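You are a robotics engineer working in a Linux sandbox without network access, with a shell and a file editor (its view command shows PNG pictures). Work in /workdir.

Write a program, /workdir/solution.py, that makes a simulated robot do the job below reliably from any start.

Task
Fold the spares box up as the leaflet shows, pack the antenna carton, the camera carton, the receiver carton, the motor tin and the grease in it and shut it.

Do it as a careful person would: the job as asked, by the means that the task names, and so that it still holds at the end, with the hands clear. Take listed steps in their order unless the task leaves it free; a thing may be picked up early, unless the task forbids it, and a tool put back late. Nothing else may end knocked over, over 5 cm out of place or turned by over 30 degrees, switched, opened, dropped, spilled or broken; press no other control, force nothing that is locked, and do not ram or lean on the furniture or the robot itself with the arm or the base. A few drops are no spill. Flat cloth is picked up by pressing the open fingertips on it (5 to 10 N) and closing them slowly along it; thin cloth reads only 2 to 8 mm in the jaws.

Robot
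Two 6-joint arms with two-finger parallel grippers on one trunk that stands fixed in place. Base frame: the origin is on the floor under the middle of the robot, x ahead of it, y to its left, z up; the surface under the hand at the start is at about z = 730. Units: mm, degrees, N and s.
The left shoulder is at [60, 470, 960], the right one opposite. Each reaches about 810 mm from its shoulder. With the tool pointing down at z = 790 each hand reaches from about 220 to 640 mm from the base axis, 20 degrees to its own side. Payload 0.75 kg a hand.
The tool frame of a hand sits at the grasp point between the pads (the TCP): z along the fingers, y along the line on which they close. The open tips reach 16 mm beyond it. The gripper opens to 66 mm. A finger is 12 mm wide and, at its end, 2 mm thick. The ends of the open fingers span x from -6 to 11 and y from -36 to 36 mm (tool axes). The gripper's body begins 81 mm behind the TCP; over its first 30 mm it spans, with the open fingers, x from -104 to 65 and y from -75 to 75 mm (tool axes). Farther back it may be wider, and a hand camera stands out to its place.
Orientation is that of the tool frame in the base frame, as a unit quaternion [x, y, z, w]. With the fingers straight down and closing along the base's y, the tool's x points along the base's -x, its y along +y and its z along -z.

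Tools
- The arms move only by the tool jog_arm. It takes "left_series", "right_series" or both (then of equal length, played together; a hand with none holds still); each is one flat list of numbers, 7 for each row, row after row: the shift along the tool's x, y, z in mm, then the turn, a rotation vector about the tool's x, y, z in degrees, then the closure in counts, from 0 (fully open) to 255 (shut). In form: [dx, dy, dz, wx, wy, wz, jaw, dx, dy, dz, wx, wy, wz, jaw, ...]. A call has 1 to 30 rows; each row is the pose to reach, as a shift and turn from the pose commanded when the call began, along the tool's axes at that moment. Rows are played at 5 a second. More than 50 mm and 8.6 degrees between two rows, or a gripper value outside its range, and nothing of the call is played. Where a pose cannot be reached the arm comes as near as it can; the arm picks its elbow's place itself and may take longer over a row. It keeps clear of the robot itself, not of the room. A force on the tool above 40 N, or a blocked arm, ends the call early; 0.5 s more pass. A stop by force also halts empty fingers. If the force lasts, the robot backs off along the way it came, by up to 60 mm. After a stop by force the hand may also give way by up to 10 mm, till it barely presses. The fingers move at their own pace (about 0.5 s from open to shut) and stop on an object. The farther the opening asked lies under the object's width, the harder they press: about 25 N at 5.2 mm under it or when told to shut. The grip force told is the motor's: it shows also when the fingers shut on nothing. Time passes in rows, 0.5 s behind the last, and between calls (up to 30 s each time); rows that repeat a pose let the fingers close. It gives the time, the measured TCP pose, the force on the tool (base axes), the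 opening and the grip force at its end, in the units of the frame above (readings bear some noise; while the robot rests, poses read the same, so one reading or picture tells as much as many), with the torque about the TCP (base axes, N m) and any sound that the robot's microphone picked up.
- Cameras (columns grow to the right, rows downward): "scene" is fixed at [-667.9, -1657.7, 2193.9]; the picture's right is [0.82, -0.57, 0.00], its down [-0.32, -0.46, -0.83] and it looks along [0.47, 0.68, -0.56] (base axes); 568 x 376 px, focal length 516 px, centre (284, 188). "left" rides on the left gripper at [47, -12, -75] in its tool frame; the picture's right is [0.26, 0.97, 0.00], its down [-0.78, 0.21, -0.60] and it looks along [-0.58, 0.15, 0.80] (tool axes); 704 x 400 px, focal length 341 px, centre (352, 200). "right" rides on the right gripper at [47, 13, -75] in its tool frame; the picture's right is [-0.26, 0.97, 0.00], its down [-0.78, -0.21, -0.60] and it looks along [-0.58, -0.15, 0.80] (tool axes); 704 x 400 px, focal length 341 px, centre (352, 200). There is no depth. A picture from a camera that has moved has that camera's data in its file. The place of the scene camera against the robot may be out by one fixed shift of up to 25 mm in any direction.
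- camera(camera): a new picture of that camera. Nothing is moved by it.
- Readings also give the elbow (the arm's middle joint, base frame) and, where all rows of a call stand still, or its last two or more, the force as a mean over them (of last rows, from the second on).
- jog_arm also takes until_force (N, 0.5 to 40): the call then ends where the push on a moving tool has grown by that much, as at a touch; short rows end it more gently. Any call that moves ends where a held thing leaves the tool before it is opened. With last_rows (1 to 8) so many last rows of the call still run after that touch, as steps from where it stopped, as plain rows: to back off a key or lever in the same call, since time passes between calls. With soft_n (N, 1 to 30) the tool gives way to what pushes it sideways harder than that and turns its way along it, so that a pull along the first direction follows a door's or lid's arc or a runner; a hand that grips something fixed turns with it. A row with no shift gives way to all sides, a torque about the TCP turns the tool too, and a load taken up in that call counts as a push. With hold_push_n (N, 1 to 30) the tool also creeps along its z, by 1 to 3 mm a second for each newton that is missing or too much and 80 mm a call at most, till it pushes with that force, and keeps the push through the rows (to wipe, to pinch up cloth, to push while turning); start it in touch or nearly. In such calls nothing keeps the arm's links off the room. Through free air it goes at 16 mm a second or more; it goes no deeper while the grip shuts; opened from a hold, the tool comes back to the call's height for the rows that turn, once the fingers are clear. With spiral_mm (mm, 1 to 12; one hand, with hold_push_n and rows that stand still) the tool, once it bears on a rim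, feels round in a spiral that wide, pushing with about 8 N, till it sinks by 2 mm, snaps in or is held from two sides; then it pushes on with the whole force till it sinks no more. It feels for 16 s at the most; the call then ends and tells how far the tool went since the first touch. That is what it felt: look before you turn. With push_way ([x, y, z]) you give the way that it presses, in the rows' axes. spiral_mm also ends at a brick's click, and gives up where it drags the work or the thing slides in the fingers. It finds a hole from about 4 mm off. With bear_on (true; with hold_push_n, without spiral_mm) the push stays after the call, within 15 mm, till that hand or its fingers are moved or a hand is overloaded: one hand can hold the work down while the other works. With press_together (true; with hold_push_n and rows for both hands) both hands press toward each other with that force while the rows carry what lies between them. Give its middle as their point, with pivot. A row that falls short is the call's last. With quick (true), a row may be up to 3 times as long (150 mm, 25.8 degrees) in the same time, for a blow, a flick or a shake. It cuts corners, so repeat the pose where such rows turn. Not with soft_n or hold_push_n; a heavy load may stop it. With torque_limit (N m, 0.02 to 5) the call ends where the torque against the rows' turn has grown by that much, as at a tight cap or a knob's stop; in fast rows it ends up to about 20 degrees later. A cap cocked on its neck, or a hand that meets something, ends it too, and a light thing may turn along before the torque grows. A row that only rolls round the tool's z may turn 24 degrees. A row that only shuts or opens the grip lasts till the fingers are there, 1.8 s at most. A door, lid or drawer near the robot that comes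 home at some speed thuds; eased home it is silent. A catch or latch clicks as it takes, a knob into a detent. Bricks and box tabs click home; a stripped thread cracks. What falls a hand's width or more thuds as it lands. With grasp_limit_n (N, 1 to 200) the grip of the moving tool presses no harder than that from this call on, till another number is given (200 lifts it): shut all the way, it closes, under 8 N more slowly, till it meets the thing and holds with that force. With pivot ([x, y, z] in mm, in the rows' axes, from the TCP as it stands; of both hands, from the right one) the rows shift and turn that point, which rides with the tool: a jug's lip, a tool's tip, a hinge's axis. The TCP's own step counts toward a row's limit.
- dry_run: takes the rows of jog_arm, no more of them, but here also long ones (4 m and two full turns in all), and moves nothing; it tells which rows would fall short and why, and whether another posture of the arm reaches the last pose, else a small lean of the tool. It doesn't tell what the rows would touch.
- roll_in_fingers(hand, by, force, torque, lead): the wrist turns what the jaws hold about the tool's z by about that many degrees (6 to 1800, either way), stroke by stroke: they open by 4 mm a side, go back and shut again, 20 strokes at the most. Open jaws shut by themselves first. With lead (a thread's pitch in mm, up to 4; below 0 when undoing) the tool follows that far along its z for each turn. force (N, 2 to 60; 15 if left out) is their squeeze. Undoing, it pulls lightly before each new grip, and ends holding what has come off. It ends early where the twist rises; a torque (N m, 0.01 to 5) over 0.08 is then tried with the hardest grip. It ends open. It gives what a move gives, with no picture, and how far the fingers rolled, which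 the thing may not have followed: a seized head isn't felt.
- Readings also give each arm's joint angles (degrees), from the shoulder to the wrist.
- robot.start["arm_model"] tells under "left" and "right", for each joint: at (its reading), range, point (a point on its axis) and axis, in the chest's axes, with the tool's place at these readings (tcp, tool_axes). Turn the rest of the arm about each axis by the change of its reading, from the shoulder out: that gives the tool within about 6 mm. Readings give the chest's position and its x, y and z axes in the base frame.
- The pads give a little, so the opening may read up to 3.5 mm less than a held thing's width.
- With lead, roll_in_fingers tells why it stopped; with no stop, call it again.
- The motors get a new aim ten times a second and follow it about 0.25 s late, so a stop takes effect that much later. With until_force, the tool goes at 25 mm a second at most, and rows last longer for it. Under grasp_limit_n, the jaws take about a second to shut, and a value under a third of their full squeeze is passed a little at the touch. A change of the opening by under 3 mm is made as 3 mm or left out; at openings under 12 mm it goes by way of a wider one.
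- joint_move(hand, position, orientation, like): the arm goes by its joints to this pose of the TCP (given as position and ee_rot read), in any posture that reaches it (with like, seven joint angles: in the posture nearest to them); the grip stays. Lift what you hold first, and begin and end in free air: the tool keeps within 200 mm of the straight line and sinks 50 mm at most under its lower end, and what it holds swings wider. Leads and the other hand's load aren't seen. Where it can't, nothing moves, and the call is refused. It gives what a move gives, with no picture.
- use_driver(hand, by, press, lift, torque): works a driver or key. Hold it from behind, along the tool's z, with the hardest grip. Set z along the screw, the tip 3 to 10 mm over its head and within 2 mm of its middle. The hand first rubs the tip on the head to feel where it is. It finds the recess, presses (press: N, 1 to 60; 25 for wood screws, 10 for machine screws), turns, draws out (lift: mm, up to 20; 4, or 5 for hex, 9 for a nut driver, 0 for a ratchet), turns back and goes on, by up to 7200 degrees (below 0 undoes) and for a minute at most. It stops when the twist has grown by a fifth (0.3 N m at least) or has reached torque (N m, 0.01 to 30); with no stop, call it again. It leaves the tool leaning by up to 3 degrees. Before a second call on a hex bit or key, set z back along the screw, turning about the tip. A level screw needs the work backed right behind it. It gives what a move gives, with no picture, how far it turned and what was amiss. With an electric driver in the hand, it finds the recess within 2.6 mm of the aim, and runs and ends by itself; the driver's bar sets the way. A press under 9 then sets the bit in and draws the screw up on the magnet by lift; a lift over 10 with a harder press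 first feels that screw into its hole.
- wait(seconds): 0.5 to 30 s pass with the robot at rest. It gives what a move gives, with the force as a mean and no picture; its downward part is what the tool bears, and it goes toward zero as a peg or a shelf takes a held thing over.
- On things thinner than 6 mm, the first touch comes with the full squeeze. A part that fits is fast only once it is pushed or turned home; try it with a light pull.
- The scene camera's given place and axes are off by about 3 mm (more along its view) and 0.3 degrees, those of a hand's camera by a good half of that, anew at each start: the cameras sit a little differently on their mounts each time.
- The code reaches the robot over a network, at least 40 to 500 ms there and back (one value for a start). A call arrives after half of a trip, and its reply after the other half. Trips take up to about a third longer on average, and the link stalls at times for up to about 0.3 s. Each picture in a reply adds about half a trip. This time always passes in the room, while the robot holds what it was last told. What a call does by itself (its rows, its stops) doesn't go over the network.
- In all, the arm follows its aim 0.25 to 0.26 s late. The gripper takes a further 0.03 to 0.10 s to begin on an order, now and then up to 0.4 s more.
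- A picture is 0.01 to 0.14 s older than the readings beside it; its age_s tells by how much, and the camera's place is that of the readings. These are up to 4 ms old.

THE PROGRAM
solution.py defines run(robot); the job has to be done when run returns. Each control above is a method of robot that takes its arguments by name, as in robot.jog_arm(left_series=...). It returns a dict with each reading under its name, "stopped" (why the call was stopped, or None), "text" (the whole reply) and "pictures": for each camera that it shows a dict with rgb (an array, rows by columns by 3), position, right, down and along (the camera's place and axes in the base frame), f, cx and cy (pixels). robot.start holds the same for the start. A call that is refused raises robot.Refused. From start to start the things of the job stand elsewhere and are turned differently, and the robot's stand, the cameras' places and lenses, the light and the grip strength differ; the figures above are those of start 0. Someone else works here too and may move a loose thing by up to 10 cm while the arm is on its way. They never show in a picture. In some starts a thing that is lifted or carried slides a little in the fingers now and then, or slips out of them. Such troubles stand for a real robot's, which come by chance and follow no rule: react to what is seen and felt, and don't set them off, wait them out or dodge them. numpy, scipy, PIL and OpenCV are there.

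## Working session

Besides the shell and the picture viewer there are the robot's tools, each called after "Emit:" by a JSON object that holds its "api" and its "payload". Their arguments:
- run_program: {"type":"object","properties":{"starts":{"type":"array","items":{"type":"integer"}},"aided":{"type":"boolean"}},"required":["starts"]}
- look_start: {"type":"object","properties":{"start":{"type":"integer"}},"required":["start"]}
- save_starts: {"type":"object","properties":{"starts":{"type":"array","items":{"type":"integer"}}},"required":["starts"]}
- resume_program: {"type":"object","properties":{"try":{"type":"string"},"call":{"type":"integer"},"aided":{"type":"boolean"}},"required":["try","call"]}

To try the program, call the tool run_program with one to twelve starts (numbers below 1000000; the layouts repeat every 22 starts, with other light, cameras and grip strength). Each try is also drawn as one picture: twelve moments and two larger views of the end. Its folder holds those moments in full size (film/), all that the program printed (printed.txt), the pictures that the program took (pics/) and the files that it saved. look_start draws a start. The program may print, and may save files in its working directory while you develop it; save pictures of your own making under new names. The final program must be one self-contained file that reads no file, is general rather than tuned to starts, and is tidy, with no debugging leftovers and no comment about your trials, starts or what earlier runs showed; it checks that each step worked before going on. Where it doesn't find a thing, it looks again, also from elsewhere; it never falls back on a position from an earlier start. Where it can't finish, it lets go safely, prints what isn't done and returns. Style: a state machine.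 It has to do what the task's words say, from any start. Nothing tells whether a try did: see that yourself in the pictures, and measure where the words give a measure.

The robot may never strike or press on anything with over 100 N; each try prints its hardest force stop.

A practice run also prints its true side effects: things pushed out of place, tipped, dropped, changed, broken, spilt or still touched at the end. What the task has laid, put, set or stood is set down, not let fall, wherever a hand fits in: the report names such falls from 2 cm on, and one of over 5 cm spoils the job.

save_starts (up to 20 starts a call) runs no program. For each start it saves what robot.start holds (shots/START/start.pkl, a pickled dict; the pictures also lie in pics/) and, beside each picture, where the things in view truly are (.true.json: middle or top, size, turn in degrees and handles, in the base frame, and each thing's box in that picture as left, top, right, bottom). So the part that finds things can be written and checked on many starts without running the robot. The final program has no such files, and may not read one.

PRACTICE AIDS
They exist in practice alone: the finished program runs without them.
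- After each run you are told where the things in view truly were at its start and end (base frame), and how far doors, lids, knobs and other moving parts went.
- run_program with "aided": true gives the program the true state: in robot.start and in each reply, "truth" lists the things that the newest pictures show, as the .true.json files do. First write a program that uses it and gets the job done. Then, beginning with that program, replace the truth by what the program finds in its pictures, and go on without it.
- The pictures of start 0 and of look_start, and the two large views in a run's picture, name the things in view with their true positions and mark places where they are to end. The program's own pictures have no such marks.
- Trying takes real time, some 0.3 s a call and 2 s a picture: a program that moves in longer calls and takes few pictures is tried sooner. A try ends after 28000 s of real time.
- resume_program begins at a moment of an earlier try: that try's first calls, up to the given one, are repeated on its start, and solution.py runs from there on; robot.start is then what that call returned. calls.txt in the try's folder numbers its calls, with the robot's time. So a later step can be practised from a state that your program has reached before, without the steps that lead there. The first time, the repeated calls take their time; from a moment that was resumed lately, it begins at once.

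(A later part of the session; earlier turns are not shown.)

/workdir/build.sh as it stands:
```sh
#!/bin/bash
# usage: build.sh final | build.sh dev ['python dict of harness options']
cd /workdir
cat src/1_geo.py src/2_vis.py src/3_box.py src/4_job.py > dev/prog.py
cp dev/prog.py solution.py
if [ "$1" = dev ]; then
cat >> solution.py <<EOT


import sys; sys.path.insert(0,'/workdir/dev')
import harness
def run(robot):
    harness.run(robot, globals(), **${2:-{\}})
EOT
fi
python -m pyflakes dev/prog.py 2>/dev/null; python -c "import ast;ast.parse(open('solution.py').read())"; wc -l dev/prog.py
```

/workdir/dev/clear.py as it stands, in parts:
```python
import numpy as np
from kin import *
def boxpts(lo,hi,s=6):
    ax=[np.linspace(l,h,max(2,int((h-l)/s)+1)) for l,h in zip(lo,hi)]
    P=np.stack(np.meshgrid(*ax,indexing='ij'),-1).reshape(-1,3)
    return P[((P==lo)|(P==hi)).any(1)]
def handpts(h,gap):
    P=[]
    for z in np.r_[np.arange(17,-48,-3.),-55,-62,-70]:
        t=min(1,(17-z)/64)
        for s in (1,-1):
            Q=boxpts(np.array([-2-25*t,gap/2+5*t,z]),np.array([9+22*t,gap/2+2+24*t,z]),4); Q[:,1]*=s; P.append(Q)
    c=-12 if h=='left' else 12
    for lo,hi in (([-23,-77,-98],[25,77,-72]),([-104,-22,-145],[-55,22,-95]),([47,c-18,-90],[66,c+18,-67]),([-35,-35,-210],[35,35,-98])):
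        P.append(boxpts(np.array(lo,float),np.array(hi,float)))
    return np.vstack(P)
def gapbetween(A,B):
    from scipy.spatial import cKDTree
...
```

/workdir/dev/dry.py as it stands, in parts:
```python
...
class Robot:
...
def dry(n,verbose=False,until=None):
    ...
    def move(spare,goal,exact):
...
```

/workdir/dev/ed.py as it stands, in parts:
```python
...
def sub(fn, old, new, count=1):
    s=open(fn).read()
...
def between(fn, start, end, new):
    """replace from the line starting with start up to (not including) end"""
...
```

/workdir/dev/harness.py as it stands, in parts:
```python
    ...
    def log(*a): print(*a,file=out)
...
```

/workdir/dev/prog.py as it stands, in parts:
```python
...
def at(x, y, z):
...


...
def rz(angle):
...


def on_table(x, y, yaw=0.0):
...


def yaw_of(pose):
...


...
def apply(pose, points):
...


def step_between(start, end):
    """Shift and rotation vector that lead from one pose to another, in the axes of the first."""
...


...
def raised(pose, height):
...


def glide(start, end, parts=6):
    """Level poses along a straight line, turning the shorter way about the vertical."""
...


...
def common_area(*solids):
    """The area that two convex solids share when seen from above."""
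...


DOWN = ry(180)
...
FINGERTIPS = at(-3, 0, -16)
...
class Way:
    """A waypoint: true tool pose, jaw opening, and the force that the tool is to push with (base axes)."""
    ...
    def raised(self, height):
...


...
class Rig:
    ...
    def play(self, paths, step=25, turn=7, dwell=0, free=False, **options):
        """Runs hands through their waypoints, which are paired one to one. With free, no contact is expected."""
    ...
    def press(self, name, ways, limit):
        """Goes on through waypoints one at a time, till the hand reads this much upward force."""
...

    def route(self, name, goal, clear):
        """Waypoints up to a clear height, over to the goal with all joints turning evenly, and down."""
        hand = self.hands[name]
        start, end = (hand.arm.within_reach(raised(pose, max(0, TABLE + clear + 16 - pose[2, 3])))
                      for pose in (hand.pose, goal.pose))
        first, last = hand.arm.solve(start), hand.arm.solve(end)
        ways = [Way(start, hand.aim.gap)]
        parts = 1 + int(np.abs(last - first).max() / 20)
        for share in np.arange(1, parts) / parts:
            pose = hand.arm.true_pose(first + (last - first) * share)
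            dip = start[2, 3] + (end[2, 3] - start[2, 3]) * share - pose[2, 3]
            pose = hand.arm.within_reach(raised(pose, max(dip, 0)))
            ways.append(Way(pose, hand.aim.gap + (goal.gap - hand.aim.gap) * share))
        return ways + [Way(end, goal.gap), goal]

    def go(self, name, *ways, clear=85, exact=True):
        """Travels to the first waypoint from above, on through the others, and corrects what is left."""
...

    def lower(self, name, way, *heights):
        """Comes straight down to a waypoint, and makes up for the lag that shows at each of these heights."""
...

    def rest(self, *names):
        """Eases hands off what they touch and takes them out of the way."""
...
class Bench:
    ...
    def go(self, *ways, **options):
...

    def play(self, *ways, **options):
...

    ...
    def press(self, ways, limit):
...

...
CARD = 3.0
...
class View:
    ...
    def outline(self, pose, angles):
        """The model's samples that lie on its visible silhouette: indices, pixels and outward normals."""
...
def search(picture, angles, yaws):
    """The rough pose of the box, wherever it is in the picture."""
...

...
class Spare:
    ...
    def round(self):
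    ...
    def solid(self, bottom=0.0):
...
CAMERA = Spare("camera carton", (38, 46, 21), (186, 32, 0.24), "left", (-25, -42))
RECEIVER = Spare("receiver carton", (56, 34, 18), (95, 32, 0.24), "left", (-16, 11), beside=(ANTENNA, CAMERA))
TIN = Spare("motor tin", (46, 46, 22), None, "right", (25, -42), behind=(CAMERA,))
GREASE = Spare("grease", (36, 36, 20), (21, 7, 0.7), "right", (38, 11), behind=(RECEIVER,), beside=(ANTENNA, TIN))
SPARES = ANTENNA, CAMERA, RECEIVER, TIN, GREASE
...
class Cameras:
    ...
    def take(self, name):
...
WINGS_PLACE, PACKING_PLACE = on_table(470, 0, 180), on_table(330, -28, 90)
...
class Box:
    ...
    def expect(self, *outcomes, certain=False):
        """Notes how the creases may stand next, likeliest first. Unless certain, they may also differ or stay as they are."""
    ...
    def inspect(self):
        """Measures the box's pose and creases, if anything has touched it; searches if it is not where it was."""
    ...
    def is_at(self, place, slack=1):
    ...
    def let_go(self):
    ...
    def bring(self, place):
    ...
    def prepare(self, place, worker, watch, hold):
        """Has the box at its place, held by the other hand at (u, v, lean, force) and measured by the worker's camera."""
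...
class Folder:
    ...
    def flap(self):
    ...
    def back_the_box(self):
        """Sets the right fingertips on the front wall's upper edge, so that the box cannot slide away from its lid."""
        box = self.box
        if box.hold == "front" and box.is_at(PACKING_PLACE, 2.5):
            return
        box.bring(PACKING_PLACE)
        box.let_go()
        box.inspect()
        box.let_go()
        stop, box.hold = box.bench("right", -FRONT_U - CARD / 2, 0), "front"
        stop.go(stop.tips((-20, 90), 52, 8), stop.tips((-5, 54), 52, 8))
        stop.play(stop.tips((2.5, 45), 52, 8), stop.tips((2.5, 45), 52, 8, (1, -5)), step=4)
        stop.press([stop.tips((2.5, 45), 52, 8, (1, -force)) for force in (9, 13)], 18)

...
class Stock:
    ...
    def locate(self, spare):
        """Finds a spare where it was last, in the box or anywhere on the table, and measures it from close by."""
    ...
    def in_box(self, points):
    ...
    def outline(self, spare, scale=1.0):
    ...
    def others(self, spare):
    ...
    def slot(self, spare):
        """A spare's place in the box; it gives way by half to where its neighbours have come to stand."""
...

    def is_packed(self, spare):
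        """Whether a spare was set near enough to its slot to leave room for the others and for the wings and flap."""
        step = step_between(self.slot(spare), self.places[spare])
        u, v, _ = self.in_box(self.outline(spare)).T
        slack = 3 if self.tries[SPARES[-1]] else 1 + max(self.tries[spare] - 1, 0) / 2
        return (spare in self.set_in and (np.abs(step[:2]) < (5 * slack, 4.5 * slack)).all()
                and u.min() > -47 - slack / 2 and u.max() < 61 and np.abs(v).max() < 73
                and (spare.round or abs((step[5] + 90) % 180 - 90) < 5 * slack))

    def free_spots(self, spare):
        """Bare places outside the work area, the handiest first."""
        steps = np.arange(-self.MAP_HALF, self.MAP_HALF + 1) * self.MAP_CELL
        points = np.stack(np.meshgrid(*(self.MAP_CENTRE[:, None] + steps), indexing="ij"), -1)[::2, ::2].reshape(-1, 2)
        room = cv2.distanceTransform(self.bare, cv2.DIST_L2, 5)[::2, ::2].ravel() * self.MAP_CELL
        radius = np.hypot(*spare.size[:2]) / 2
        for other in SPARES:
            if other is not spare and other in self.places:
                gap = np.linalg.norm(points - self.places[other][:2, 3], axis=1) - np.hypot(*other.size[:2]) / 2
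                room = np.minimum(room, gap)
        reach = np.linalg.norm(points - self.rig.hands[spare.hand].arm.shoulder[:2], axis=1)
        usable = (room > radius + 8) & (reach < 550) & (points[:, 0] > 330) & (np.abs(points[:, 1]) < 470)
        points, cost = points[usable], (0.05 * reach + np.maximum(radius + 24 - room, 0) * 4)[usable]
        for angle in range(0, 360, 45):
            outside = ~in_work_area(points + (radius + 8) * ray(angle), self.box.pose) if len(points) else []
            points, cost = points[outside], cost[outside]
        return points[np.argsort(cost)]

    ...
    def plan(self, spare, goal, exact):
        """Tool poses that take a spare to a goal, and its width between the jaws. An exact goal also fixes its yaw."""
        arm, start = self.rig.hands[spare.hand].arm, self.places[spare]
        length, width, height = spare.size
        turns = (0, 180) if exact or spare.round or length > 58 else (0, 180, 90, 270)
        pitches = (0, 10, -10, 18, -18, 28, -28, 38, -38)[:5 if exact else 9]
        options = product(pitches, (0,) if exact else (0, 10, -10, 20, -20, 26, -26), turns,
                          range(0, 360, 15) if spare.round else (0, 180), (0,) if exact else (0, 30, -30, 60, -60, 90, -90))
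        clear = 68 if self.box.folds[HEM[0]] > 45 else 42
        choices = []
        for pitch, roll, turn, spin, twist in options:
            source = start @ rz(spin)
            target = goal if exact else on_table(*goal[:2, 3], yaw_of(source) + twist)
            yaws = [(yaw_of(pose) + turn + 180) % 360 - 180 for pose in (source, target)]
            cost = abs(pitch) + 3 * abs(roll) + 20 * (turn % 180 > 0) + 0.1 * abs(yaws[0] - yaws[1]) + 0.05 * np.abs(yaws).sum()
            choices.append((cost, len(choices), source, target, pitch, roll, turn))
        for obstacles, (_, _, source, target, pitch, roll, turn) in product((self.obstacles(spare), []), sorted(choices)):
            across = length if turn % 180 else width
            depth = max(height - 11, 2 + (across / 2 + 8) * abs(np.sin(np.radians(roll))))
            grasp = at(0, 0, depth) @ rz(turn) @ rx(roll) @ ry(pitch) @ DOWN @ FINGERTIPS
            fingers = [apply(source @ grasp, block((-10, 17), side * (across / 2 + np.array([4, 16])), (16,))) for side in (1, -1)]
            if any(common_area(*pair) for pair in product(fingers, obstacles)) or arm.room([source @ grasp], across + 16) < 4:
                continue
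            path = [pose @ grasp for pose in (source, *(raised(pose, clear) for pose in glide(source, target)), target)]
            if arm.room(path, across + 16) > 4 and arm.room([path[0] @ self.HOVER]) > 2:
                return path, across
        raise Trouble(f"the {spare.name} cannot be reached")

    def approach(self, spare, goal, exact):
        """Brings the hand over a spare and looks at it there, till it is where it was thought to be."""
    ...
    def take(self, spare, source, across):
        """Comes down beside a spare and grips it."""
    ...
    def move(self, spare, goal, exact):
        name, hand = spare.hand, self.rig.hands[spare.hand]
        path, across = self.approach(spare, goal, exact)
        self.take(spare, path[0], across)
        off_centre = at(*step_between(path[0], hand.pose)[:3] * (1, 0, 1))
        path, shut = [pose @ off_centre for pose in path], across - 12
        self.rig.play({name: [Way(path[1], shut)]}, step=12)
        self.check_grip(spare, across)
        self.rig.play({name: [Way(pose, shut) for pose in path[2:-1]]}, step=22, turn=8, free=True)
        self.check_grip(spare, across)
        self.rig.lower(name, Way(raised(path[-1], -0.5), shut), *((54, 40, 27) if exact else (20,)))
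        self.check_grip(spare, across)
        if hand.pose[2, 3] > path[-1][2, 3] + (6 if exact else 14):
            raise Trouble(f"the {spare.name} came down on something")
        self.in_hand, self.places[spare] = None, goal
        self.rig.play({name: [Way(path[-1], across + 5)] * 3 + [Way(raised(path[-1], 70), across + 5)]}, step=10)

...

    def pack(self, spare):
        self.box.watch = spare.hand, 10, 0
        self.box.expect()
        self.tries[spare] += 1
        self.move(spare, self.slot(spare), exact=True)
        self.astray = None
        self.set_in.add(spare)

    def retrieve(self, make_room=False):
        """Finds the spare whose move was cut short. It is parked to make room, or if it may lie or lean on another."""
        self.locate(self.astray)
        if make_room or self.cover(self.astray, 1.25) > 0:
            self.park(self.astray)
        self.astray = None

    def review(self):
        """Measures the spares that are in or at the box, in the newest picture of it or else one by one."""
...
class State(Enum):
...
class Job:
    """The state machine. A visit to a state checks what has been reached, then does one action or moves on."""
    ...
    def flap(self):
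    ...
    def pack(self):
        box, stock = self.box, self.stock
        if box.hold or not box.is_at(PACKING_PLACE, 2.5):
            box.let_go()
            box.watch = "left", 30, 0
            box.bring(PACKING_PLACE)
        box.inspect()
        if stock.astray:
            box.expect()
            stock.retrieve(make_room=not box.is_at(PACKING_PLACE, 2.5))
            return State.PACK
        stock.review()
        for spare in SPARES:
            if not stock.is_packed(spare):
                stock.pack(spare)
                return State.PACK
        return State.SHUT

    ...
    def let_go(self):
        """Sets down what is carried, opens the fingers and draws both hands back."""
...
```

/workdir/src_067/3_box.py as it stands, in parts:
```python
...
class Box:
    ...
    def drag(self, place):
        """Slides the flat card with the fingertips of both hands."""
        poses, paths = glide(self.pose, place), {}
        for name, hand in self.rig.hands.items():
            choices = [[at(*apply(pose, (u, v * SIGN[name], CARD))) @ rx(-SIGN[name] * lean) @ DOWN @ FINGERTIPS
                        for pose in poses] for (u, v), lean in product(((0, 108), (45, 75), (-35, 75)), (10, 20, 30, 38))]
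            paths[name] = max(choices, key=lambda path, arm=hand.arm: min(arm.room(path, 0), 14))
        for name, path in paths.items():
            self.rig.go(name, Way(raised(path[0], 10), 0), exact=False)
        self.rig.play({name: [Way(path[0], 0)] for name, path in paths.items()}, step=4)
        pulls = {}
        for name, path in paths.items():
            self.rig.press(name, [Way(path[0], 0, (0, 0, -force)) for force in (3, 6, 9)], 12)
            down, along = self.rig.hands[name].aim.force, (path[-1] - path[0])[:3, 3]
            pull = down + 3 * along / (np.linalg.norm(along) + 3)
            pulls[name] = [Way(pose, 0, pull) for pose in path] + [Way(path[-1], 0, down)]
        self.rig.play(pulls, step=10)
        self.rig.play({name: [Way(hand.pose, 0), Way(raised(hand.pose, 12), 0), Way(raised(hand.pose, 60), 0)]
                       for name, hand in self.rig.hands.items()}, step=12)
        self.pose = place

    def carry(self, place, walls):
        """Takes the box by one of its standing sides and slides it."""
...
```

```bash
cd /workdir; cat > dev/relstats.py <<'E'
import sys,glob,re,numpy as np
SZ=dict(antenna=(24,92),camera=(46,38),receiver=(34,56),motor=(46,46),grease=(36,36))
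for d in sorted(sum((glob.glob('/workdir/runs/'+a+'_*') for a in sys.argv[1:]),[])):
    T={};prev='';held=None
    for l in open(d+'/trace.txt'):
        if not l.startswith('#'): continue
        w=l.split()[2]
        ch={m[0]:np.array([float(x) for x in m[1].split()]) for m in re.findall(r' (box|antenna|camera|receiver|motor|grease)=\[([^\]]*)\]',l)}
        if w.endswith('pack/move') and prev.endswith('pack/move/lower') and held:
            o=f"{d[-12:]} {l.split()[0]} {held:8s}"
            p=T[held]; g=re.search(r'g=([0-9.]+)',l).group(1)
            for k,q in T.items():
                if k in SZ and k!=held and abs(q[1]-p[1])<SZ[k][1]/2+8 and abs(q[0]-p[0])<90:
                    gap=abs(q[0]-p[0])-(SZ[k][0]+SZ[held][0])/2
                    mv=(ch.get(k,q)-q)[0]*np.sign(q[0]-p[0])
                    o+=f" | {k} gap={gap:.0f} moved={mv:.0f}"
            b=T['box']; o+=f" | wall gap={84.5-abs(p[0]-b[0])-SZ[held][0]/2:.0f} box {(ch.get('box',b)-b)[:2]} self {(ch.get(held,p)-p)[:2]}"
            print(o)
        for k,v in ch.items():
            if k!='box' and v[2]>770: held=k
        T.update(ch); prev=w
E
python dev/relstats.py 067 065 | sort -k3,3 -s
```

```text
s/067_start0 #498 antenna  | wall gap=20 box [-2. -1.] self [-2.  0.]
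/067_start13 #528 antenna  | wall gap=20 box [0. 0.] self [0. 0.]
/067_start14 #488 antenna  | wall gap=18 box [-3. -2.] self [-2.  0.]
/067_start17 #499 antenna  | wall gap=18 box [-4.  0.] self [-2.  0.]
/067_start18 #482 antenna  | wall gap=20 box [-2.  0.] self [0. 0.]
/067_start19 #483 antenna  | wall gap=20 box [0. 0.] self [0. 0.]
s/067_start2 #479 antenna  | wall gap=22 box [0. 0.] self [0. 0.]
/067_start20 #497 antenna  | wall gap=20 box [0. 0.] self [0. 0.]
/067_start21 #531 antenna  | wall gap=20 box [0. 0.] self [0. 0.]
s/067_start3 #490 antenna  | wall gap=16 box [-5. -1.] self [0. 0.]
s/067_start0 #515 camera   | wall gap=22 box [ 3. -2.] self [0. 0.]
/067_start13 #545 camera   | wall gap=22 box [0. 0.] self [2. 0.]
/067_start14 #505 camera   | wall gap=18 box [ 4. -1.] self [2. 0.]
/067_start17 #516 camera   | wall gap=22 box [ 2. -1.] self [2. 0.]
/067_start18 #499 camera   | wall gap=20 box [ 2. -1.] self [0. 0.]
/067_start19 #500 camera   | wall gap=22 box [0. 0.] self [0. 0.]
s/067_start2 #496 camera   | wall gap=22 box [ 2. -1.] self [0. 0.]
/067_start20 #514 camera   | wall gap=22 box [ 0. -2.] self [0. 0.]
/067_start21 #548 camera   | wall gap=20 box [2. 0.] self [1. 0.]
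s/067_start3 #507 camera   | wall gap=20 box [ 2. -2.] self [0. 0.]
s/067_start3 #539 camera   | receiver gap=7 moved=4 | wall gap=24 box [-3.  0.] self [-1.  0.]
s/067_start0 #564 grease   | antenna gap=14 moved=-0 | motor gap=10 moved=0 | wall gap=58 box [0. 0.] self [0. 0.]
/067_start13 #594 grease   | antenna gap=14 moved=-0 | motor gap=10 moved=0 | wall gap=56 box [0. 0.] self [0. 0.]
/067_start14 #593 grease   | antenna gap=13 moved=-0 | motor gap=12 moved=3 | wall gap=56 box [0. 0.] self [0. 0.]
/067_start17 #583 grease   | antenna gap=16 moved=-0 | motor gap=9 moved=13 | wall gap=56 box [0. 0.] self [0. 0.]
/067_start18 #566 grease   | antenna gap=13 moved=-0 | motor gap=11 moved=3 | wall gap=56 box [0. 0.] self [0. 0.]
s/067_start2 #573 grease   | antenna gap=10 moved=2 | motor gap=11 moved=2 | wall gap=54 box [-2.  0.] self [0. 0.]
/067_start20 #563 grease   | antenna gap=13 moved=-0 | motor gap=11 moved=0 | wall gap=58 box [0. 0.] self [0. 0.]
/067_start21 #597 grease   | antenna gap=12 moved=-0 | motor gap=12 moved=0 | wall gap=54 box [0. 0.] self [0. 0.]
s/067_start3 #572 grease   | antenna gap=11 moved=-0 | motor gap=11 moved=0 | wall gap=56 box [0. 0.] self [0. 0.]
s/067_start0 #548 motor    | wall gap=20 box [0. 0.] self [0. 0.]
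/067_start13 #578 motor    | receiver gap=15 moved=-0 | wall gap=18 box [2. 0.] self [0. 0.]
/067_start14 #561 motor    | antenna gap=52 moved=-0 | wall gap=28 box [0. 0.] self [0. 0.]
/067_start14 #577 motor    | wall gap=20 box [0. 0.] self [0. 0.]
/067_start17 #567 motor    | wall gap=18 box [3. 0.] self [0. 0.]
/067_start17 #615 motor    | grease gap=4 moved=11 | wall gap=26 box [0. 0.] self [0. 0.]
/067_start18 #550 motor    | wall gap=20 box [0. 0.] self [0. 0.]
s/067_start2 #557 motor    | wall gap=22 box [0. 0.] self [0. 0.]
/067_start20 #547 motor    | wall gap=18 box [0. 0.] self [0. 0.]
/067_start21 #581 motor    | wall gap=22 box [0. 0.] self [0. 0.]
s/067_start3 #556 motor    | wall gap=20 box [0. 0.] self [0. 0.]
s/067_start0 #531 receiver | antenna gap=10 moved=-0 | camera gap=12 moved=0 | wall gap=54 box [0. 0.] self [0. 0.]
/067_start13 #561 receiver | antenna gap=14 moved=-0 | camera gap=11 moved=0 | wall gap=56 box [0. 0.] self [-1.  1.]
/067_start14 #521 receiver | antenna gap=14 moved=-0 | camera gap=13 moved=0 | wall gap=56 box [0. 0.] self [0. 0.]
/067_start17 #532 receiver | antenna gap=12 moved=-0 | camera gap=12 moved=4 | wall gap=56 box [0. 0.] self [0. 0.]
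/067_start18 #533 receiver | antenna gap=13 moved=-0 | camera gap=11 moved=0 | wall gap=56 box [0. 0.] self [0. 0.]
/067_start19 #516 receiver | antenna gap=14 moved=-0 | camera gap=10 moved=14 | wall gap=58 box [0. 0.] self [0. 0.]
s/067_start2 #540 receiver | antenna gap=10 moved=-0 | camera gap=12 moved=4 | wall gap=54 box [0. 0.] self [0. 0.]
/067_start20 #530 receiver | antenna gap=11 moved=-0 | camera gap=11 moved=2 | wall gap=56 box [0. 0.] self [0. 0.]
/067_start21 #564 receiver | antenna gap=13 moved=-0 | camera gap=12 moved=2 | wall gap=54 box [0. 0.] self [0. 0.]
s/067_start3 #523 receiver | antenna gap=16 moved=-2 | camera gap=9 moved=9 | wall gap=60 box [ 3. -1.] self [0. 0.]
```

```bash
cd /workdir; cat > dev/p_rel.py <<'E'
def pack(job):
    self = job.stock
    spare = GREASE
    name, hand = spare.hand, self.rig.hands[spare.hand]
    self.rig.rest("left")
    def tr(k): return np.array(TRUTH[k]['centre'][:2], float)
    self.locate(TIN)
    tin = self.places[TIN][:2, 3].copy()
    off = tin - tr('motor tin')
    goal = on_table(tin[0], tin[1] - 41 - 12, 0)
    self.locate(GREASE)
    path, across = self.approach(spare, goal, True)
    self.take(spare, path[0], across)
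    shut = across - 12
    self.rig.play({name: [Way(p, shut) for p in path[1:-1]]}, step=20, free=True)
    self.rig.lower(name, Way(path[-1], shut), 40, 20)
    pose = path[-1]
    log('tool', np.round(pose, 2).tolist())
    self.cameras.take(name)
    for trial, s in enumerate([0, 2, 4, 1, 5, 3] * 2):
        for _ in range(3):
            d = tr('motor tin') - tr('grease') - (0, 41 + 9.5)
            if np.abs(d).max() < 1.1: break
            pose = at(d[0], d[1], 0) @ pose
            self.rig.play({name: [Way(raised(pose, 4), shut)]}, step=4)
            self.rig.play({name: [Way(pose, shut)]}, step=4)
        t0, g0 = tr('motor tin'), tr('grease')
        if s == 0: self.rig.play({name: [Way(pose, across + 5)] * 3})
        if s == 1: self.rig.play({name: [Way(pose, across + 1)] * 3})
        if s == 2:
            self.rig.play({name: [Way(pose, shut)] * 3}, grasp_limit_n=1)
            self.rig.play({name: [Way(pose, across + 5)] * 3})
        if s == 3: self.rig.play({name: [Way(raised(pose, 1), across + 5), Way(raised(pose, 2), across + 5)]})
        if s == 4: self.rig.play({name: [Way(pose, across + g) for g in np.linspace(-10, 5, 12)]})
        if s == 5:
            self.rig.play({name: [Way(pose, shut)] * 3}, grasp_limit_n=3)
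            self.rig.play({name: [Way(pose, across + 1)] * 3})
        log(f'TRIAL s={s} gap={t0[1]-g0[1]-41:.1f} dx={t0[0]-g0[0]:.0f} tin moved {tr("motor tin")-t0} grease {tr("grease")-g0} g={hand.gap}')
        self.rig.play({name: [Way(pose, shut)] * 4}, grasp_limit_n=200)
    raise SystemExit
Job.pack = pack
E
./build.sh dev "dict(visits=14,troubles=4, patch='/workdir/dev/p_rel.py')"
```

```text
1807 dev/prog.py
```

Emit:
{"api": "resume_program", "payload": {"try": "067_start19", "call": 500, "aided": true}}

```text
start 19: the program ran to its end; ended at 1295 s after 83 calls; force stops 0; side effects: sp grease is still touched; picture: runs/070_start19/film.png
truly, at the start (base frame, mm): spares box middle [326.0, 54.0, 731.0], turned -91.0 degrees; antenna carton middle [598.0, -90.0, 740.0], turned -66.0 degrees; spares box inside top [328.0, 54.0, 733.0], turned -91.0 degrees; camera carton middle [560.0, 242.0, 740.0], turned 8.0 degrees; receiver carton middle [599.0, 350.0, 739.0], turned -111.0 degrees; motor tin middle [402.0, -124.0, 741.0], turned 3.0 degrees; grease middle [403.0, -221.0, 740.0], turned 28.0 degrees; spares box right side middle [323.0, -55.0, 731.0], turned to 0.0 degrees (shut 90.0, open 0.0); spares box right back ear middle [407.0, -57.0, 731.0], turned to 0.0 degrees (shut 90.0, open 0.0); spares box right front ear middle [237.0, -53.0, 731.0], turned to -0.0 degrees (shut 90.0, open 0.0); spares box left side middle [329.0, 163.0, 731.0], turned to 0.0 degrees (shut 90.0, open 0.0); spares box left front ear middle [242.0, 165.0, 731.0], turned to -0.0 degrees (shut 90.0, open 0.0); spares box left back ear middle [412.0, 161.0, 731.0], turned to 0.0 degrees (shut 90.0, open 0.0); spares box right lid wing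 middle [490.0, -48.0, 731.0], turned to 0.0 degrees (shut 90.0, open 0.0); spares box front wall middle [242.0, 56.0, 731.0], turned to -0.0 degrees (shut 90.0, open 0.0); spares box back wall middle [410.0, 52.0, 731.0], turned to -0.0 degrees (shut 90.0, open 0.0)
truly, at the end (base frame, mm): spares box middle [331.0, -30.0, 732.0], turned 0.0 degrees; antenna carton middle [278.0, -26.0, 743.0], turned -89.0 degrees; spares box inside top [331.0, -29.0, 733.0], turned 0.0 degrees; camera carton middle [371.0, -55.0, 743.0], turned 0.0 degrees; receiver carton middle [599.0, 350.0, 739.0], turned -111.0 degrees; motor tin middle [448.0, -271.0, 741.0], turned 5.0 degrees; grease middle [449.0, -323.0, 740.0], turned 27.0 degrees; race tray middle [318.0, -380.0, 742.0], turned -90.0 degrees; spares box lid flap middle [329.0, 197.0, 748.0], turned to 64.1 degrees (shut 90.0, open 0.0); spares box left lid wing middle [251.0, 135.0, 748.0], turned to 100.2 degrees (shut 90.0, open 0.0); spares box right lid wing middle [409.0, 136.0, 748.0], turned to 100.4 degrees (shut 90.0, open 0.0); spares box lid middle [330.0, 133.0, 731.0], turned to 0.0 degrees (shut 90.0, open 0.0); spares box front wall middle [332.0, -92.0, 754.0], turned to 89.4 degrees (shut 90.0, open 0.0); spares box wall top middle [332.0, -89.0, 776.0], turned to 94.1 degrees (shut 90.0, open 0.0); spares box inner wall middle [332.0, -85.0, 754.0], turned to 85.0 degrees (shut 90.0, open 0.0); spares box right side middle [418.0, -30.0, 754.0], turned to 89.8 degrees (shut 90.0, open 0.0)
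truly, parts that move: spares box right side turns from 90 (shut) to 0 (open) degrees: 0 at the start, 0 to 89.8 on the way, 89.8 at the end; spares box right back ear turns from 90 (shut) to 0 (open) degrees: 0 at the start, 0 to 92.2 on the way, 92.2 at the end; spares box right front ear turns from 90 (shut) to 0 (open) degrees: -0 at the start, -0 to -0 on the way, -0 at the end; spares box left side turns from 90 (shut) to 0 (open) degrees: 0 at the start, 0 to 90.2 on the way, 90.2 at the end; spares box left front ear turns from 90 (shut) to 0 (open) degrees: -0 at the start, -0 to -0 on the way, -0 at the end; spares box left back ear turns from 90 (shut) to 0 (open) degrees: 0 at the start, 0 to 91.9 on the way, 91.9 at the end; spares box right lid wing turns from 90 (shut) to 0 (open) degrees: 0 at the start, 0 to 100.4 on the way, 100.4 at the end; spares box front wall turns from 90 (shut) to 0 (open) degrees: -0 at the start, -0 to 89.4 on the way, 89.4 at the end
PACK t=1295 PAC1
```

```bash
cd /workdir; grep -E "TRIAL|tool|PRINT|END|Error" runs/070_start19/trace.txt
```

```text
tool [[-1.0, 0.0, 0.0, 450.75], [0.0, 1.0, 0.0, -374.13], [-0.0, 0.0, -1.0, 755.0], [0.0, 0.0, 0.0, 1.0]]
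TRIAL s=0 gap=9.0 dx=-1 tin moved [0. 7.] grease [-2.  0.] g=40.9
TRIAL s=2 gap=10.0 dx=-1 tin moved [0. 4.] grease [0. 1.] g=40.7
TRIAL s=4 gap=10.0 dx=-1 tin moved [0. 5.] grease [0. 1.] g=39.9
TRIAL s=1 gap=9.0 dx=0 tin moved [0. 4.] grease [0. 0.] g=37.0
TRIAL s=5 gap=10.0 dx=0 tin moved [0. 2.] grease [0. 0.] g=36.8
TRIAL s=3 gap=9.0 dx=-1 tin moved [0. 3.] grease [0. 0.] g=40.9
TRIAL s=0 gap=9.0 dx=1 tin moved [1. 1.] grease [0. 0.] g=40.9
TRIAL s=2 gap=10.0 dx=-1 tin moved [-1.  3.] grease [2. 1.] g=40.7
TRIAL s=4 gap=9.0 dx=-1 tin moved [1. 5.] grease [2. 0.] g=39.9
TRIAL s=1 gap=9.0 dx=0 tin moved [0. 7.] grease [0. 2.] g=37.0
TRIAL s=5 gap=10.0 dx=-1 tin moved [0. 4.] grease [1. 0.] g=38.6
TRIAL s=3 gap=10.0 dx=0 tin moved [0. 2.] grease [-1.  0.] g=40.9
END PACK t=1295 PAC1
```

```bash
cd /workdir; sed -n '/== PACK 3/,/== SHUT 0/p' runs/067_start14/trace.txt | grep -v -E "(go/go|rest/go|let_go/rest|inspect/look) \|[LR] e=[^|]* g=[0-9.]*$" | cut -c1-170 | head -70
```

```text
== PACK 3 at call 488
  #490 fit trust=0.994 0.1s err=[-0.4 0.3 0.1] LFE:83/90 RFE:83/90 LBE:96/91 IW:89/93 LW:96/99
  #490 antenna carton [274 -27 733] err=[0.5 -1.1] 0
#492 1042s move/approach/go |L e=[0.3 -1.1 0.6] F=[1 -1 4] g=63.3
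  #493 camera carton [336 463 730] err=[0.1 2.0] 0
#494 1044s move/take/go |L e=[1.1 -0.1 0.4] F=[-5 0 3] g=63.3
#495 1045s move/take/lower |L e=[-0.2 0.1 0.0] F=[2 -0 3] g=63.3
#496 1046s move/take/lower |L e=[0.1 0.4 -0.7] F=[0 0 3] g=63.3
#497 1047s move/take/lower |L e=[-1.0 0.5 -0.1] F=[-1 0 2] g=63.3
#498 1049s pack/move/take |L e=[-0.5 0.4 -0.4] F=[0 -1 3] g=44.8
#499 1051s pack/move |L e=[-0.4 -0.4 -0.5] F=[1 1 -5] g=44.8 camera=[335 461 807]@83
#500 1056s pack/move |L e=[1.5 1.8 -1.3] F=[-6 11 1] g=44.8 camera=[368 -51 809]@-180/1
#501 1057s pack/move/lower |L e=[1.9 0.6 0.4] F=[0 0 2] g=44.8 camera=[368 -52 796]@-179/1
#502 1058s pack/move/lower |L e=[0.1 -0.2 -0.1] F=[1 -2 2] g=44.8 camera=[366 -53 782]@-180
#503 1059s pack/move/lower |L e=[-1.2 2.3 -2.9] F=[-6 11 2] g=44.8 camera=[365 -51 766]@-180/1
#504 1060s pack/move/lower |L e=[2.1 -1.7 1.5] F=[-0 2 3] g=44.8 camera=[368 -55 744]@-180
#505 1063s pack/move |L e=[1.7 -1.6 1.5] F=[2 -4 -5] g=50.8 box=[329 -30 732]@91 antenna=[274 -26 743]@-90 camera=[370 -55 743]@-179
== PACK 4 at call 505
  #507 fit trust=0.994 0.1s err=[-0.5 -0.7 -0.5] LFE:84/90 RFE:85/90 LBE:96/91 IW:89/93 FLAP:63/66 LW:96/99
  #507 antenna carton [277 -28 733] err=[1.8 -0.2] 0
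  #507 camera carton [372 -57 733] err=[1.7 -0.1] -1
#508 1073s move/approach/go |L e=[0.9 1.6 1.2] F=[1 -0 2] g=64.4
  #509 receiver carton [529 282 730] err=[0.9 2.0] -1
#510 1074s move/take/go |L e=[-0.3 -0.7 -0.8] F=[-6 3 2] g=50.4
#511 1075s move/take/lower |L e=[-2.9 -0.1 -2.0] F=[-6 2 3] g=50.4
#512 1076s move/take/lower |L e=[-0.2 -1.0 0.0] F=[1 -2 3] g=50.4
#513 1077s move/take/lower |L e=[-2.0 0.7 -0.9] F=[-5 1 4] g=50.4
#514 1079s pack/move/take |L e=[-2.1 1.1 -1.6] F=[-4 2 3] g=32.2 receiver=[524 282 739]@-82
#515 1081s pack/move |L e=[-0.5 0.1 -0.7] F=[1 -1 -5] g=32.2 receiver=[526 283 806]@-82
#516 1085s pack/move |L e=[-1.3 0.2 -0.1] F=[-5 12 1] g=32.2 receiver=[316 -46 804]@-90/1
#517 1086s pack/move/lower |L e=[-0.2 0.7 -1.9] F=[-2 5 3] g=32.2 receiver=[317 -45 788]@-90/1
#518 1087s pack/move/lower |L e=[1.2 0.5 -0.0] F=[-2 3 2] g=32.2 receiver=[319 -45 776]@-90/1
#519 1088s pack/move/lower |L e=[0.6 -0.7 0.5] F=[0 1 2] g=32.2 receiver=[318 -47 764]@-90
#520 1090s pack/move/lower |L e=[1.0 -1.2 5.9] F=[-4 9 8] g=32.2 box=[330 -33 731]@91 antenna=[275 -29 743]@-90 camera=[371 -58 743]@-179 receiver=[318 -47 742]@-90
#521 1092s pack/move |L e=[0.0 -0.4 1.3] F=[2 -3 -5] g=39.2
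== PACK 5 at call 521
  #523 fit trust=0.992 0.1s err=[0.4 0.4 -0.5] LS:87/90 LFE:84/90 RFE:84/90 LBE:96/91 IW:89/93 FLAP:63/66 LW:96/99
  #523 antenna carton [278 -32 733] err=[0.8 -0.2] 0
  #523 camera carton [373 -61 733] err=[1.1 -0.2] -1
  #523 receiver carton [321 -50 733] err=[2.0 -0.6] 0
#525 1104s move/approach/go |R e=[-0.1 -1.7 0.8] F=[0 0 3] g=66.1
  #526 motor tin [404 -304 730] err=[0.4 -0.7] 0
#527 1107s move/take/go |R e=[1.6 -1.7 0.5] F=[1 1 3] g=61.9
#528 1108s move/take/lower |R e=[0.6 0.6 0.5] F=[2 1 3] g=61.9
#529 1109s move/take/lower |R e=[0.1 0.5 -0.1] F=[1 -0 2] g=61.9
#530 1110s move/take/lower |R e=[-0.0 -0.3 0.2] F=[2 0 3] g=61.9
#531 1111s pack/move/take |R e=[-0.5 -0.3 -0.4] F=[0 0 7] g=44.4
#532 1113s pack/move |R e=[-0.9 -0.8 -1.7] F=[-0 0 -6] g=44.4 motor=[400 -302 807]@-5/1
#533 1117s pack/move |R e=[-2.8 0.2 -1.6] F=[-7 -10 0] g=44.4 motor=[368 -9 802]@-8
#534 1118s pack/move/lower |R e=[-0.4 1.0 -0.4] F=[2 1 3] g=44.4 motor=[371 -8 789]@-9
#535 1119s pack/move/lower |R e=[1.2 -0.1 0.6] F=[1 2 2] g=33.9 motor=[379 -9 748]@-8/6
#536 1120s pack/move/lower |R e=[1.4 -0.2 13.2] F=[2 5 1] g=33.9 STOPPED stopped in row 1 (right hand): the held thing left the tool; the commanded pose  motor=[378 -9 74
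PRINT Trouble while trying to pack the spares: stopped in row 1 (right hand): the held thing left the tool; the commanded pose is now the measured one
#537 1122s let_go/put_back |R e=[0.3 -0.1 0.1] F=[3 4 -0] g=54.9
#538 1124s let_go |R e=[2.4 2.5 11.4] F=[0 0 -4] g=54.9
#539 1124s let_go/rest/swing |L e=[-2.6 1.3 5.4] F=[-3 1 -3] g=64.0
#541 1129s let_go/rest/swing |R e=[-4.2 -2.8 6.1] F=[-6 -2 -2] g=54.9
== PACK 6 at call 541
  #543 fit trust=0.991 0.1s err=[1.0 -0.1 -0.3] LS:86/90 LFE:84/90 RFE:84/90 LBE:96/91 WT:83/86 IW:89/93 FLAP:62/66 LW:96/99
#544 1135s locate/peer/look |R e=[2.9 -1.6 -0.1] F=[-13 -12 0] g=64.0
  #545 motor tin [380 -10 733] err=[-0.4 0.4] 0
== PACK 7 at call 545
  #547 fit trust=0.991 0.1s err=[-0.3 0.1 -0.3] LS:86/90 LFE:84/90 RFE:83/90 LBE:96/91 WT:81/86 IW:89/93 FLAP:63/66 LW:96/99
  #547 antenna carton [279 -32 733] err=[0.8 -0.9] 0
  #547 camera carton [374 -61 733] err=[1.4 -0.7] 0
  #547 receiver carton [322 -50 733] err=[1.7 -0.7] 0
  #547 motor tin [381 -11 733] err=[0.7 -0.0] 0
#548 1144s move/approach/go |R e=[-1.0 -3.2 -5.6] F=[-5 -7 1] g=64.0
  #549 motor tin [380 -11 733] err=[-0.2 -0.3] 0
#550 1147s move/take/go |R e=[2.0 0.9 2.9] F=[9 14 -3] g=64.0
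```

```bash
cd /workdir; cat dev/ed.py; cat > /tmp/e1.py <<'E'
import sys; sys.path.insert(0,'/workdir/dev')
from ed import *
sub(G,'''    def route(self, name, goal, clear):''','''    def drag(self, paths, gap):
        """Presses fingertips on something flat and takes it along; the hands' paths of poses have the same length."""
        for name, path in paths.items():
            self.go(name, Way(raised(path[0], 10), gap), exact=gap > 0)
        self.play({name: [Way(path[0], gap)] for name, path in paths.items()}, step=4)
        pulls = {}
        for name, path in paths.items():
            self.press(name, [Way(path[0], gap, (0, 0, -force)) for force in (3, 6, 9)], 12)
            down, along = self.hands[name].aim.force, (path[-1] - path[0])[:3, 3]
            pull = down + 3 * along / (np.linalg.norm(along) + 3)
            pulls[name] = [Way(pose, gap, pull) for pose in path] + [Way(path[-1], gap, down)]
        self.play(pulls, step=10)
        self.play({name: [Way(raised(self.hands[name].pose, z), gap) for z in (0, 12, 60)] for name in paths}, step=12)

    def route(self, name, goal, clear):''')
between(B,'''        for name, path in paths.items():
            self.rig.go(name, Way(raised(path[0], 10), 0), exact=False)''','''        self.pose = place

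    def carry''','''        self.rig.drag(paths, 0)
''')
E
python /tmp/e1.py; grep -n "def drag" -A14 src/3_box.py
```

```text
G,V,B,J='src/1_geo.py','src/2_vis.py','src/3_box.py','src/4_job.py'
def sub(fn, old, new, count=1):
    s=open(fn).read()
    assert s.count(old)>=1, (fn, old[:70])
    if count==1: assert s.count(old)==1, (fn, 'multi', old[:70])
    open(fn,'w').write(s.replace(old,new))
def between(fn, start, end, new):
    """replace from the line starting with start up to (not including) end"""
    s=open(fn).read(); assert s.count(start)==1,(fn,start,s.count(start))
    i=s.index(start); j=s.index(end,i+1) if end else len(s)
    open(fn,'w').write(s[:i]+new+s[j:])
180:    def drag(self, place):
181-        """Slides the flat card with the fingertips of both hands."""
182-        poses, paths = glide(self.pose, place), {}
183-        for name, hand in self.rig.hands.items():
184-            choices = [[at(*apply(pose, (u, v * SIGN[name], CARD))) @ rx(-SIGN[name] * lean) @ DOWN @ FINGERTIPS
185-                        for pose in poses] for (u, v), lean in product(((0, 108), (45, 75), (-35, 75)), (10, 20, 30, 38))]
186-            paths[name] = max(choices, key=lambda path, arm=hand.arm: min(arm.room(path, 0), 14))
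187-        self.rig.drag(paths, 0)
188-        self.pose = place
189-
190-    def carry(self, place, walls):
191-        """Takes the box by one of its standing sides and slides it."""
192-        poses = glide(self.pose, place)
193-        choices = [(name, [pose @ at(0, SIDE_V * SIGN[wall], 28) @ rz(turn) @ DOWN @ FINGERTIPS for pose in poses])
194-                   for name in SIGN for wall in walls for turn in (0, 180)]
```

```bash
cd /workdir; cat > /tmp/e1.py <<'E'
import sys; sys.path.insert(0,'/workdir/dev')
from ed import *
between(J,'''    def is_packed(self, spare):''','''    def free_spots''','''    def off_slot(self, spare):
        """How far a spare is from its slot: along u, towards the middle of the box, and in yaw."""
        step = step_between(self.slot(spare), self.places[spare])
        return step[0], -step[1] * np.sign(spare.slot[1]), 0 if spare.round else (step[5] + 90) % 180 - 90

    def is_packed(self, spare):
        """Whether a spare stands where it leaves room for the later ones and for the wings and the flap."""
        back, inward, turn = self.off_slot(spare)
        u, v, _ = self.in_box(self.outline(spare)).T
        slack = 3 if self.tries[SPARES[-1]] else 1 + max(self.tries[spare] - 1, 0) / 2
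        return (spare in self.set_in and max(back / 5, inward / 4, abs(turn) / 5) < slack
                and u.min() > -47 - slack / 2 and u.max() < 61 and np.abs(v).max() < 73)

    def can_slide(self, spare):
        """Whether a spare stands on the floor of the box with a free way to its slot."""
        u, v, z = self.in_box(self.places[spare][:3, 3])
        way = np.vstack([self.outline(spare, 0.8), apply(self.slot(spare), spare.solid() * 0.8)])
        return (abs(u) < 55 and abs(v) < 80 and z < 10 and abs(self.off_slot(spare)[2]) < 30
                and not any(common_area(way, other) for other in self.others(spare)))

''')
sub(J,'''            depth = max(height - 11, 2 +''','''            depth = max(height - (11 if exact else 14), 2 +''')
sub(J,'''path[-1][2, 3] + (6 if exact else 14):''','''path[-1][2, 3] + 13:''')
sub(J,'''(-16, 11), beside''','''(-16, 12), beside''') if False else None
sub(V,'''(-16, 11), beside''','''(-16, 12), beside''')
sub(V,'''(38, 11), behind''','''(38, 12), behind''')
between(J,'''    def pack(self, spare):''','''    def retrieve''','''    def slide(self, spare):
        """The right fingertips drag a spare to its slot by its top, while the left hand holds the box by the lid."""
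        self.box.prepare(self.box.pose, "right", (10, 0), (170, 0, 30, 12))
        self.review()
        goal, arm = self.slot(spare), self.rig.hands["right"].arm
        start = on_table(*self.places[spare][:2, 3], yaw_of(goal) + self.off_slot(spare)[2])
        paths = [[pose @ at(0, 0, CARD + spare.size[2]) @ rz(turn) @ DOWN @ FINGERTIPS for pose in glide(start, goal, 3)]
                 for turn in (0, 180)]
        self.box.expect()
        self.rig.drag({"right": max(paths, key=arm.room)}, spare.size[1] / 2 - 7)
        self.places[spare] = goal

    def pack(self, spare):
        self.tries[spare] += 1
        if self.can_slide(spare) and self.tries[spare] % 4:
            self.slide(spare)
        else:
            self.box.watch = spare.hand, 10, 0
            self.box.expect()
            self.move(spare, self.slot(spare), exact=True)
        self.astray = None
        self.set_in.add(spare)

''')
between(J,'''        if box.hold or not box.is_at(PACKING_PLACE, 2.5):
            box.let_go()''','''        box.inspect()
        if stock.astray''','''        if box.hold or not box.is_at(PACKING_PLACE, 2.5):
            box.let_go()
            box.watch = "left", 30, 0
            box.bring(PACKING_PLACE)
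''')
E
python /tmp/e1.py; ./build.sh dev "dict(visits=14,troubles=4)"; cat dryall.sh; cat dev/dry.py
```

```text
1836 dev/prog.py
cd /workdir; cat src/1_geo.py src/2_vis.py src/3_box.py src/4_job.py > dev/prog.py; python dev/dry.py 0 1 2 3 4 5 6 7 8 9 10 > /tmp/d1.txt 2>&1 & python dev/dry.py 11 12 13 14 15 16 17 18 19 20 21 > /tmp/d2.txt 2>&1; wait
cat /tmp/d1.txt /tmp/d2.txt | grep -v '^    ' | cut -c1-150 | uniq | awk '/DONE/{printf "%s:%s/%s ",$1,$3,$NF; next}{print}'; echo; cat /tmp/d1.txt /tmp/d2.txt | grep '^    ' | awk '{k=$1" "$3; n[k]++; if(!(k in m)||$2<m[k])m[k]=$2} END{for(k in n)print k,m[k],"x"n[k]}' | sort
import sys,json,pickle,time,numpy as np,cv2
sys.path.insert(0,'/workdir/dev')
import prog as P
from prog import *
from clear import handpts
from scipy.spatial import cKDTree
from functools import lru_cache
@lru_cache(None)
def hp(h,g): return handpts(h,g)[::3]
def armpts(hand):
    ch=hand.arm.links(hand.joints,hand.arm.errors); e,w=ch[2][:3,3],ch[4][:3,3]
    return np.array([e+(w-e)*t for t in np.linspace(0,1,15)])
def things(n):
    T={}
    for c in ('left','right','scene'):
        for t in json.load(open(f'/workdir/shots/{n}/pics/000_{c}.true.json'))['things']: T[t['name']]=t
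    return T
import os; SLIP=os.environ.get('SLIP')
EDGE={20:-225,0:-275,3:-275,16:-275,18:-275,21:-275,7:-175}
class Robot:
    class Refused(Exception): pass
def dry(n,verbose=False,until=None):
    T=things(n); robot=Robot(); robot.start=pickle.load(open(f'/workdir/shots/{n}/start.pkl','rb'))
    job=Job(robot); rig=job.rig; box=job.box; stock=job.stock
    true_box=on_table(*T['spares box']['centre'][:2],T['spares box']['yaw']+90)
    true={s.name:on_table(*T[s.name]['centre'][:2],T[s.name]['yaw']+90*(s is CAMERA)) for s in SPARES if s.name in T}
    worst={}; rows=[0,0,0]
    def where():
        f=sys._getframe(); names=[]
        while f: 
            if f.f_code.co_filename.endswith('prog.py') and f.f_code.co_name not in('run','step','play','send','<genexpr>','<lambda>'): names.append(f.f_code.co_name)
            f=f.f_back
        return '/'.join(names[::-1][:4])
    def note(kind,val,lim,w):
        if val<lim and val<worst.get((kind,w),1e9): worst[(kind,w)]=val
    def check(w,moving):
        pts={h:apply(rig.hands[h].pose,hp(h,int(rig.hands[h].gap/4)*4)) for h in SIGN}
        if np.linalg.norm(rig.hands['left'].pose[:3,3]-rig.hands['right'].pose[:3,3])<420:
            note('hh',cKDTree(pts['left']).query(pts['right'],distance_upper_bound=30)[0].min(),16,w)
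            for h in SIGN: note('arm',cKDTree(armpts(rig.hands[h])).query(pts[OTHER[h]])[0].min()-35,16,w)
        for h in moving:
            p=pts[h]; body=p[np.linalg.norm(p-rig.hands[h].pose[:3,3],axis=1)>45]
            note('table',body[:,2].min()-730,10,w)
            note('plate',np.max([p[:,0]-170,p[:,2]-833],0).min(),8,w)
            note('margin',rig.hands[h].arm.margin(rig.hands[h].joints),6,w)
            low=p[p[:,2]<760]
            for s in SPARES:
                if s.name in true and len(low) and not ('take' in w or 'move' in w or 'shut' in w):
                    q=np.abs(apply(inverse(true[s.name]),low)-(0,0,s.size[2]/2))-np.array(s.size)/2
                    note('item',q.max(1).min(),8,w)
            for k,t in T.items():
                if 'tray' in k and 'centre' in t and len(low):
                    q=np.abs(apply(inverse(frame(t['centre'],(0,0,t['yaw']))),low))-np.array(t['size'])/2
                    note('tray',q.max(1).min(),8,w)
    def commands(self,start,ways):
        j=self.arm.solve(start.pose); out=[]
        for way in ways:
            j2=self.arm.solve(way.pose)
            if self.arm.margin(j2)<0.5: raise Trouble(f'{self.name} cannot reach {way.pose[:3,3].round()} {j2.round()} in {where()}')
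            note('jump',-np.abs(j2-j).max(),-30,where())
            j=j2; out.append((j,way.gap))
        return out
    Hand.commands=commands
    def send(hands,rs,options):
        w=where(); rows[0]+=len(rs); rows[1]+=1+(len(rs)-1)//30
        for r in rs:
            for hand,(j,g) in zip(hands,r):
                hand.load=0; hand.joints=j; hand.gap=max(g,6 if 'flatten' in w else 2)
                if stock.in_hand and stock.in_hand[0].hand==hand.name: hand.gap=stock.in_hand[1]-1
            check(w,[h.name for h in hands])
        if 'lock_hem' in w: rig.heard='click'
    rig.send=send
    def swing(name,pose):
        h=rig.hands[name]; h.joints=h.arm.solve(pose); h.settle(); h.sent_is_known=True
    rig.swing=swing
    class Pic:
        def plan(s,img,c,half,cell,z):
            y=c[1]+np.arange(-half,half+1)*cell; return np.tile((y<EDGE.get(n,-325)+10).astype(int),(2*half+1,1))
    P.clutter=lambda p: None
    def take(name):
        rows[2]+=1; p=Pic(); h=rig.hands[name]; p.camera=h.pose@job.cameras.mounts[name]; p.centre=np.array([352,200]); return p
    job.cameras.take=take
    P.search=lambda *a: true_box
    P.align=lambda *a: Fit(true_box,{},None,200,1.0)
    P.calibrate=lambda arms,s,pose: (true_box,0)
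    P.measure=lambda pic,pose,guesses,moved: Measured(1.0,pose,guesses[0],pic)
    def spot(pic,spare):
        q=apply(inverse(pic.camera),true[spare.name][:3,3]); return true[spare.name] if q[2]>0 and abs(q[0]/q[2])<0.95 and abs(q[1]/q[2])<0.53 else None
    stock.spot=spot
    def bare(pics,centre,half,cell):
        st=np.arange(-half,half+1)*cell; x,y=np.meshgrid(centre[0]+st,centre[1]+st,indexing='ij'); ok=(x>260)&(x<720)&(np.abs(y)<560)
        pts=np.stack([x,y,x*0+730],-1)
        for k,t in T.items():
            if 'centre' in t and 'size' in t and 'spares box' not in k:
                q=np.abs(apply(inverse(on_table(*t['centre'][:2],t['yaw'])),pts))[...,:2]-np.array(t['size'][:2])/2
                ok&=q.max(-1)>8
        ok&=~((x<450)&(y<-275)&(y>-450)); ok&=~(x>610)|(y<-200)
        return ok.astype(np.uint8)
    P.bare_table=bare
    move0=stock.move; locate0=stock.locate; pend=[]
    def move(spare,goal,exact):
        pend.append((spare,goal,exact)); move0(spare,goal,exact); true[spare.name]=last['end']
    plan0=stock.plan; last={}
    def plan(spare,goal,exact):
        t=time.time(); r=plan0(spare,goal,exact); last['end']=r[0][-1]@inverse(r[0][0])@stock.places[spare]; last['t']=time.time()-t; last['r']=r; return r
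    def locate(spare):
        if pend and stock.places.get(spare) is pend[-1][1]:
            g=last['r'][0]
            if verbose: print(f'   {spare.name:16}',true[spare.name][:2,3].round(),'->',last['end'][:2,3].round(),'tool z',g[0][:3,2].round(2),'yaw',round(yaw_of(g[0]@DOWN)),round(yaw_of(g[-1]@DOWN)),f"{last['t']:.1f}s")
            true[spare.name]=last['end']
        locate0(spare)
    stock.move,stock.locate,stock.plan=move,locate,plan
    while job.state not in (State.DONE,until) and sum(job.troubles.values())<3 and max(job.visits.values(),default=0)<18:
        job.step()
        if job.state is State.SHUT and not job.visits[State.SHUT] and SLIP:
            for s in SPARES:
                keep=true[s.name]; t0=time.time()
                try: stock.park(s)
                except Trouble as e: print('PARK',n,s.name,e)
                note('parktime',-(time.time()-t0),-8,s.name)
                true[s.name]=stock.places[s]=keep
    print(n,job.state.name,dict((k.name,v) for k,v in job.visits.items()) if verbose else job.visits[State.CLEAR],'rows,calls,pics',rows,'time',round(rows[0]*0.2+rows[1]*1.0+rows[2]*1))
    for (k,w),v in worst.items(): print(f'    {k} {v:.0f} {w}')
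if __name__=='__main__':
    for n in sys.argv[1:]: dry(int(n),len(sys.argv)==2)
```

```bash
cd /workdir; python - <<'E'
import sys; sys.path.insert(0,'/workdir/dev')
from ed import *
sub('dev/dry.py',"""        if job.state is State.SHUT and not job.visits[State.SHUT] and SLIP:""","""        if job.state is State.SHUT and not job.visits[State.SHUT]:
            for s in SPARES:
                keep=true[s.name]; true[s.name]=stock.places[s]=keep@at(0,10*np.sign(s.slot[1]),0)
                try: stock.slide(s)
                except Trouble as e: print('SLIDE',n,s.name,e)
                true[s.name]=stock.places[s]=keep; box.let_go(); box.inspect()
        if job.state is State.SHUT and not job.visits[State.SHUT] and SLIP:""")
sub('dev/dry.py',"'take' in w or 'move' in w","'take' in w or 'slide' in w or 'move' in w")
E
time python dev/dry.py 19 3
```

```text
19 DONE 4 rows,calls,pics [4489, 524, 75] time 1497
    margin 5 clear/park/move/take
    hh 11 ears/ear
    hh 12 ears/flatten_back_ear
    hh 9 hem/lock_hem/insist/insist
    hh 14 wings/wing/sweep/press
    table 7 shut/shut/go/go
3 DONE 3 rows,calls,pics [4440, 512, 73] time 1473
    margin 3 calibrate/calibrate/look
    margin 4 clear/park/move
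    margin 4 clear/park/move/lower
    hh 11 ears/ear
    hh 12 ears/flatten_back_ear
    hh 9 hem/lock_hem/insist/insist
    hh 14 wings/wing/sweep/press
    margin 6 pack/pack/move/take
    table 7 shut/shut/go/go
real	0m31.790s
user	0m31.454s
sys	0m0.121s
```

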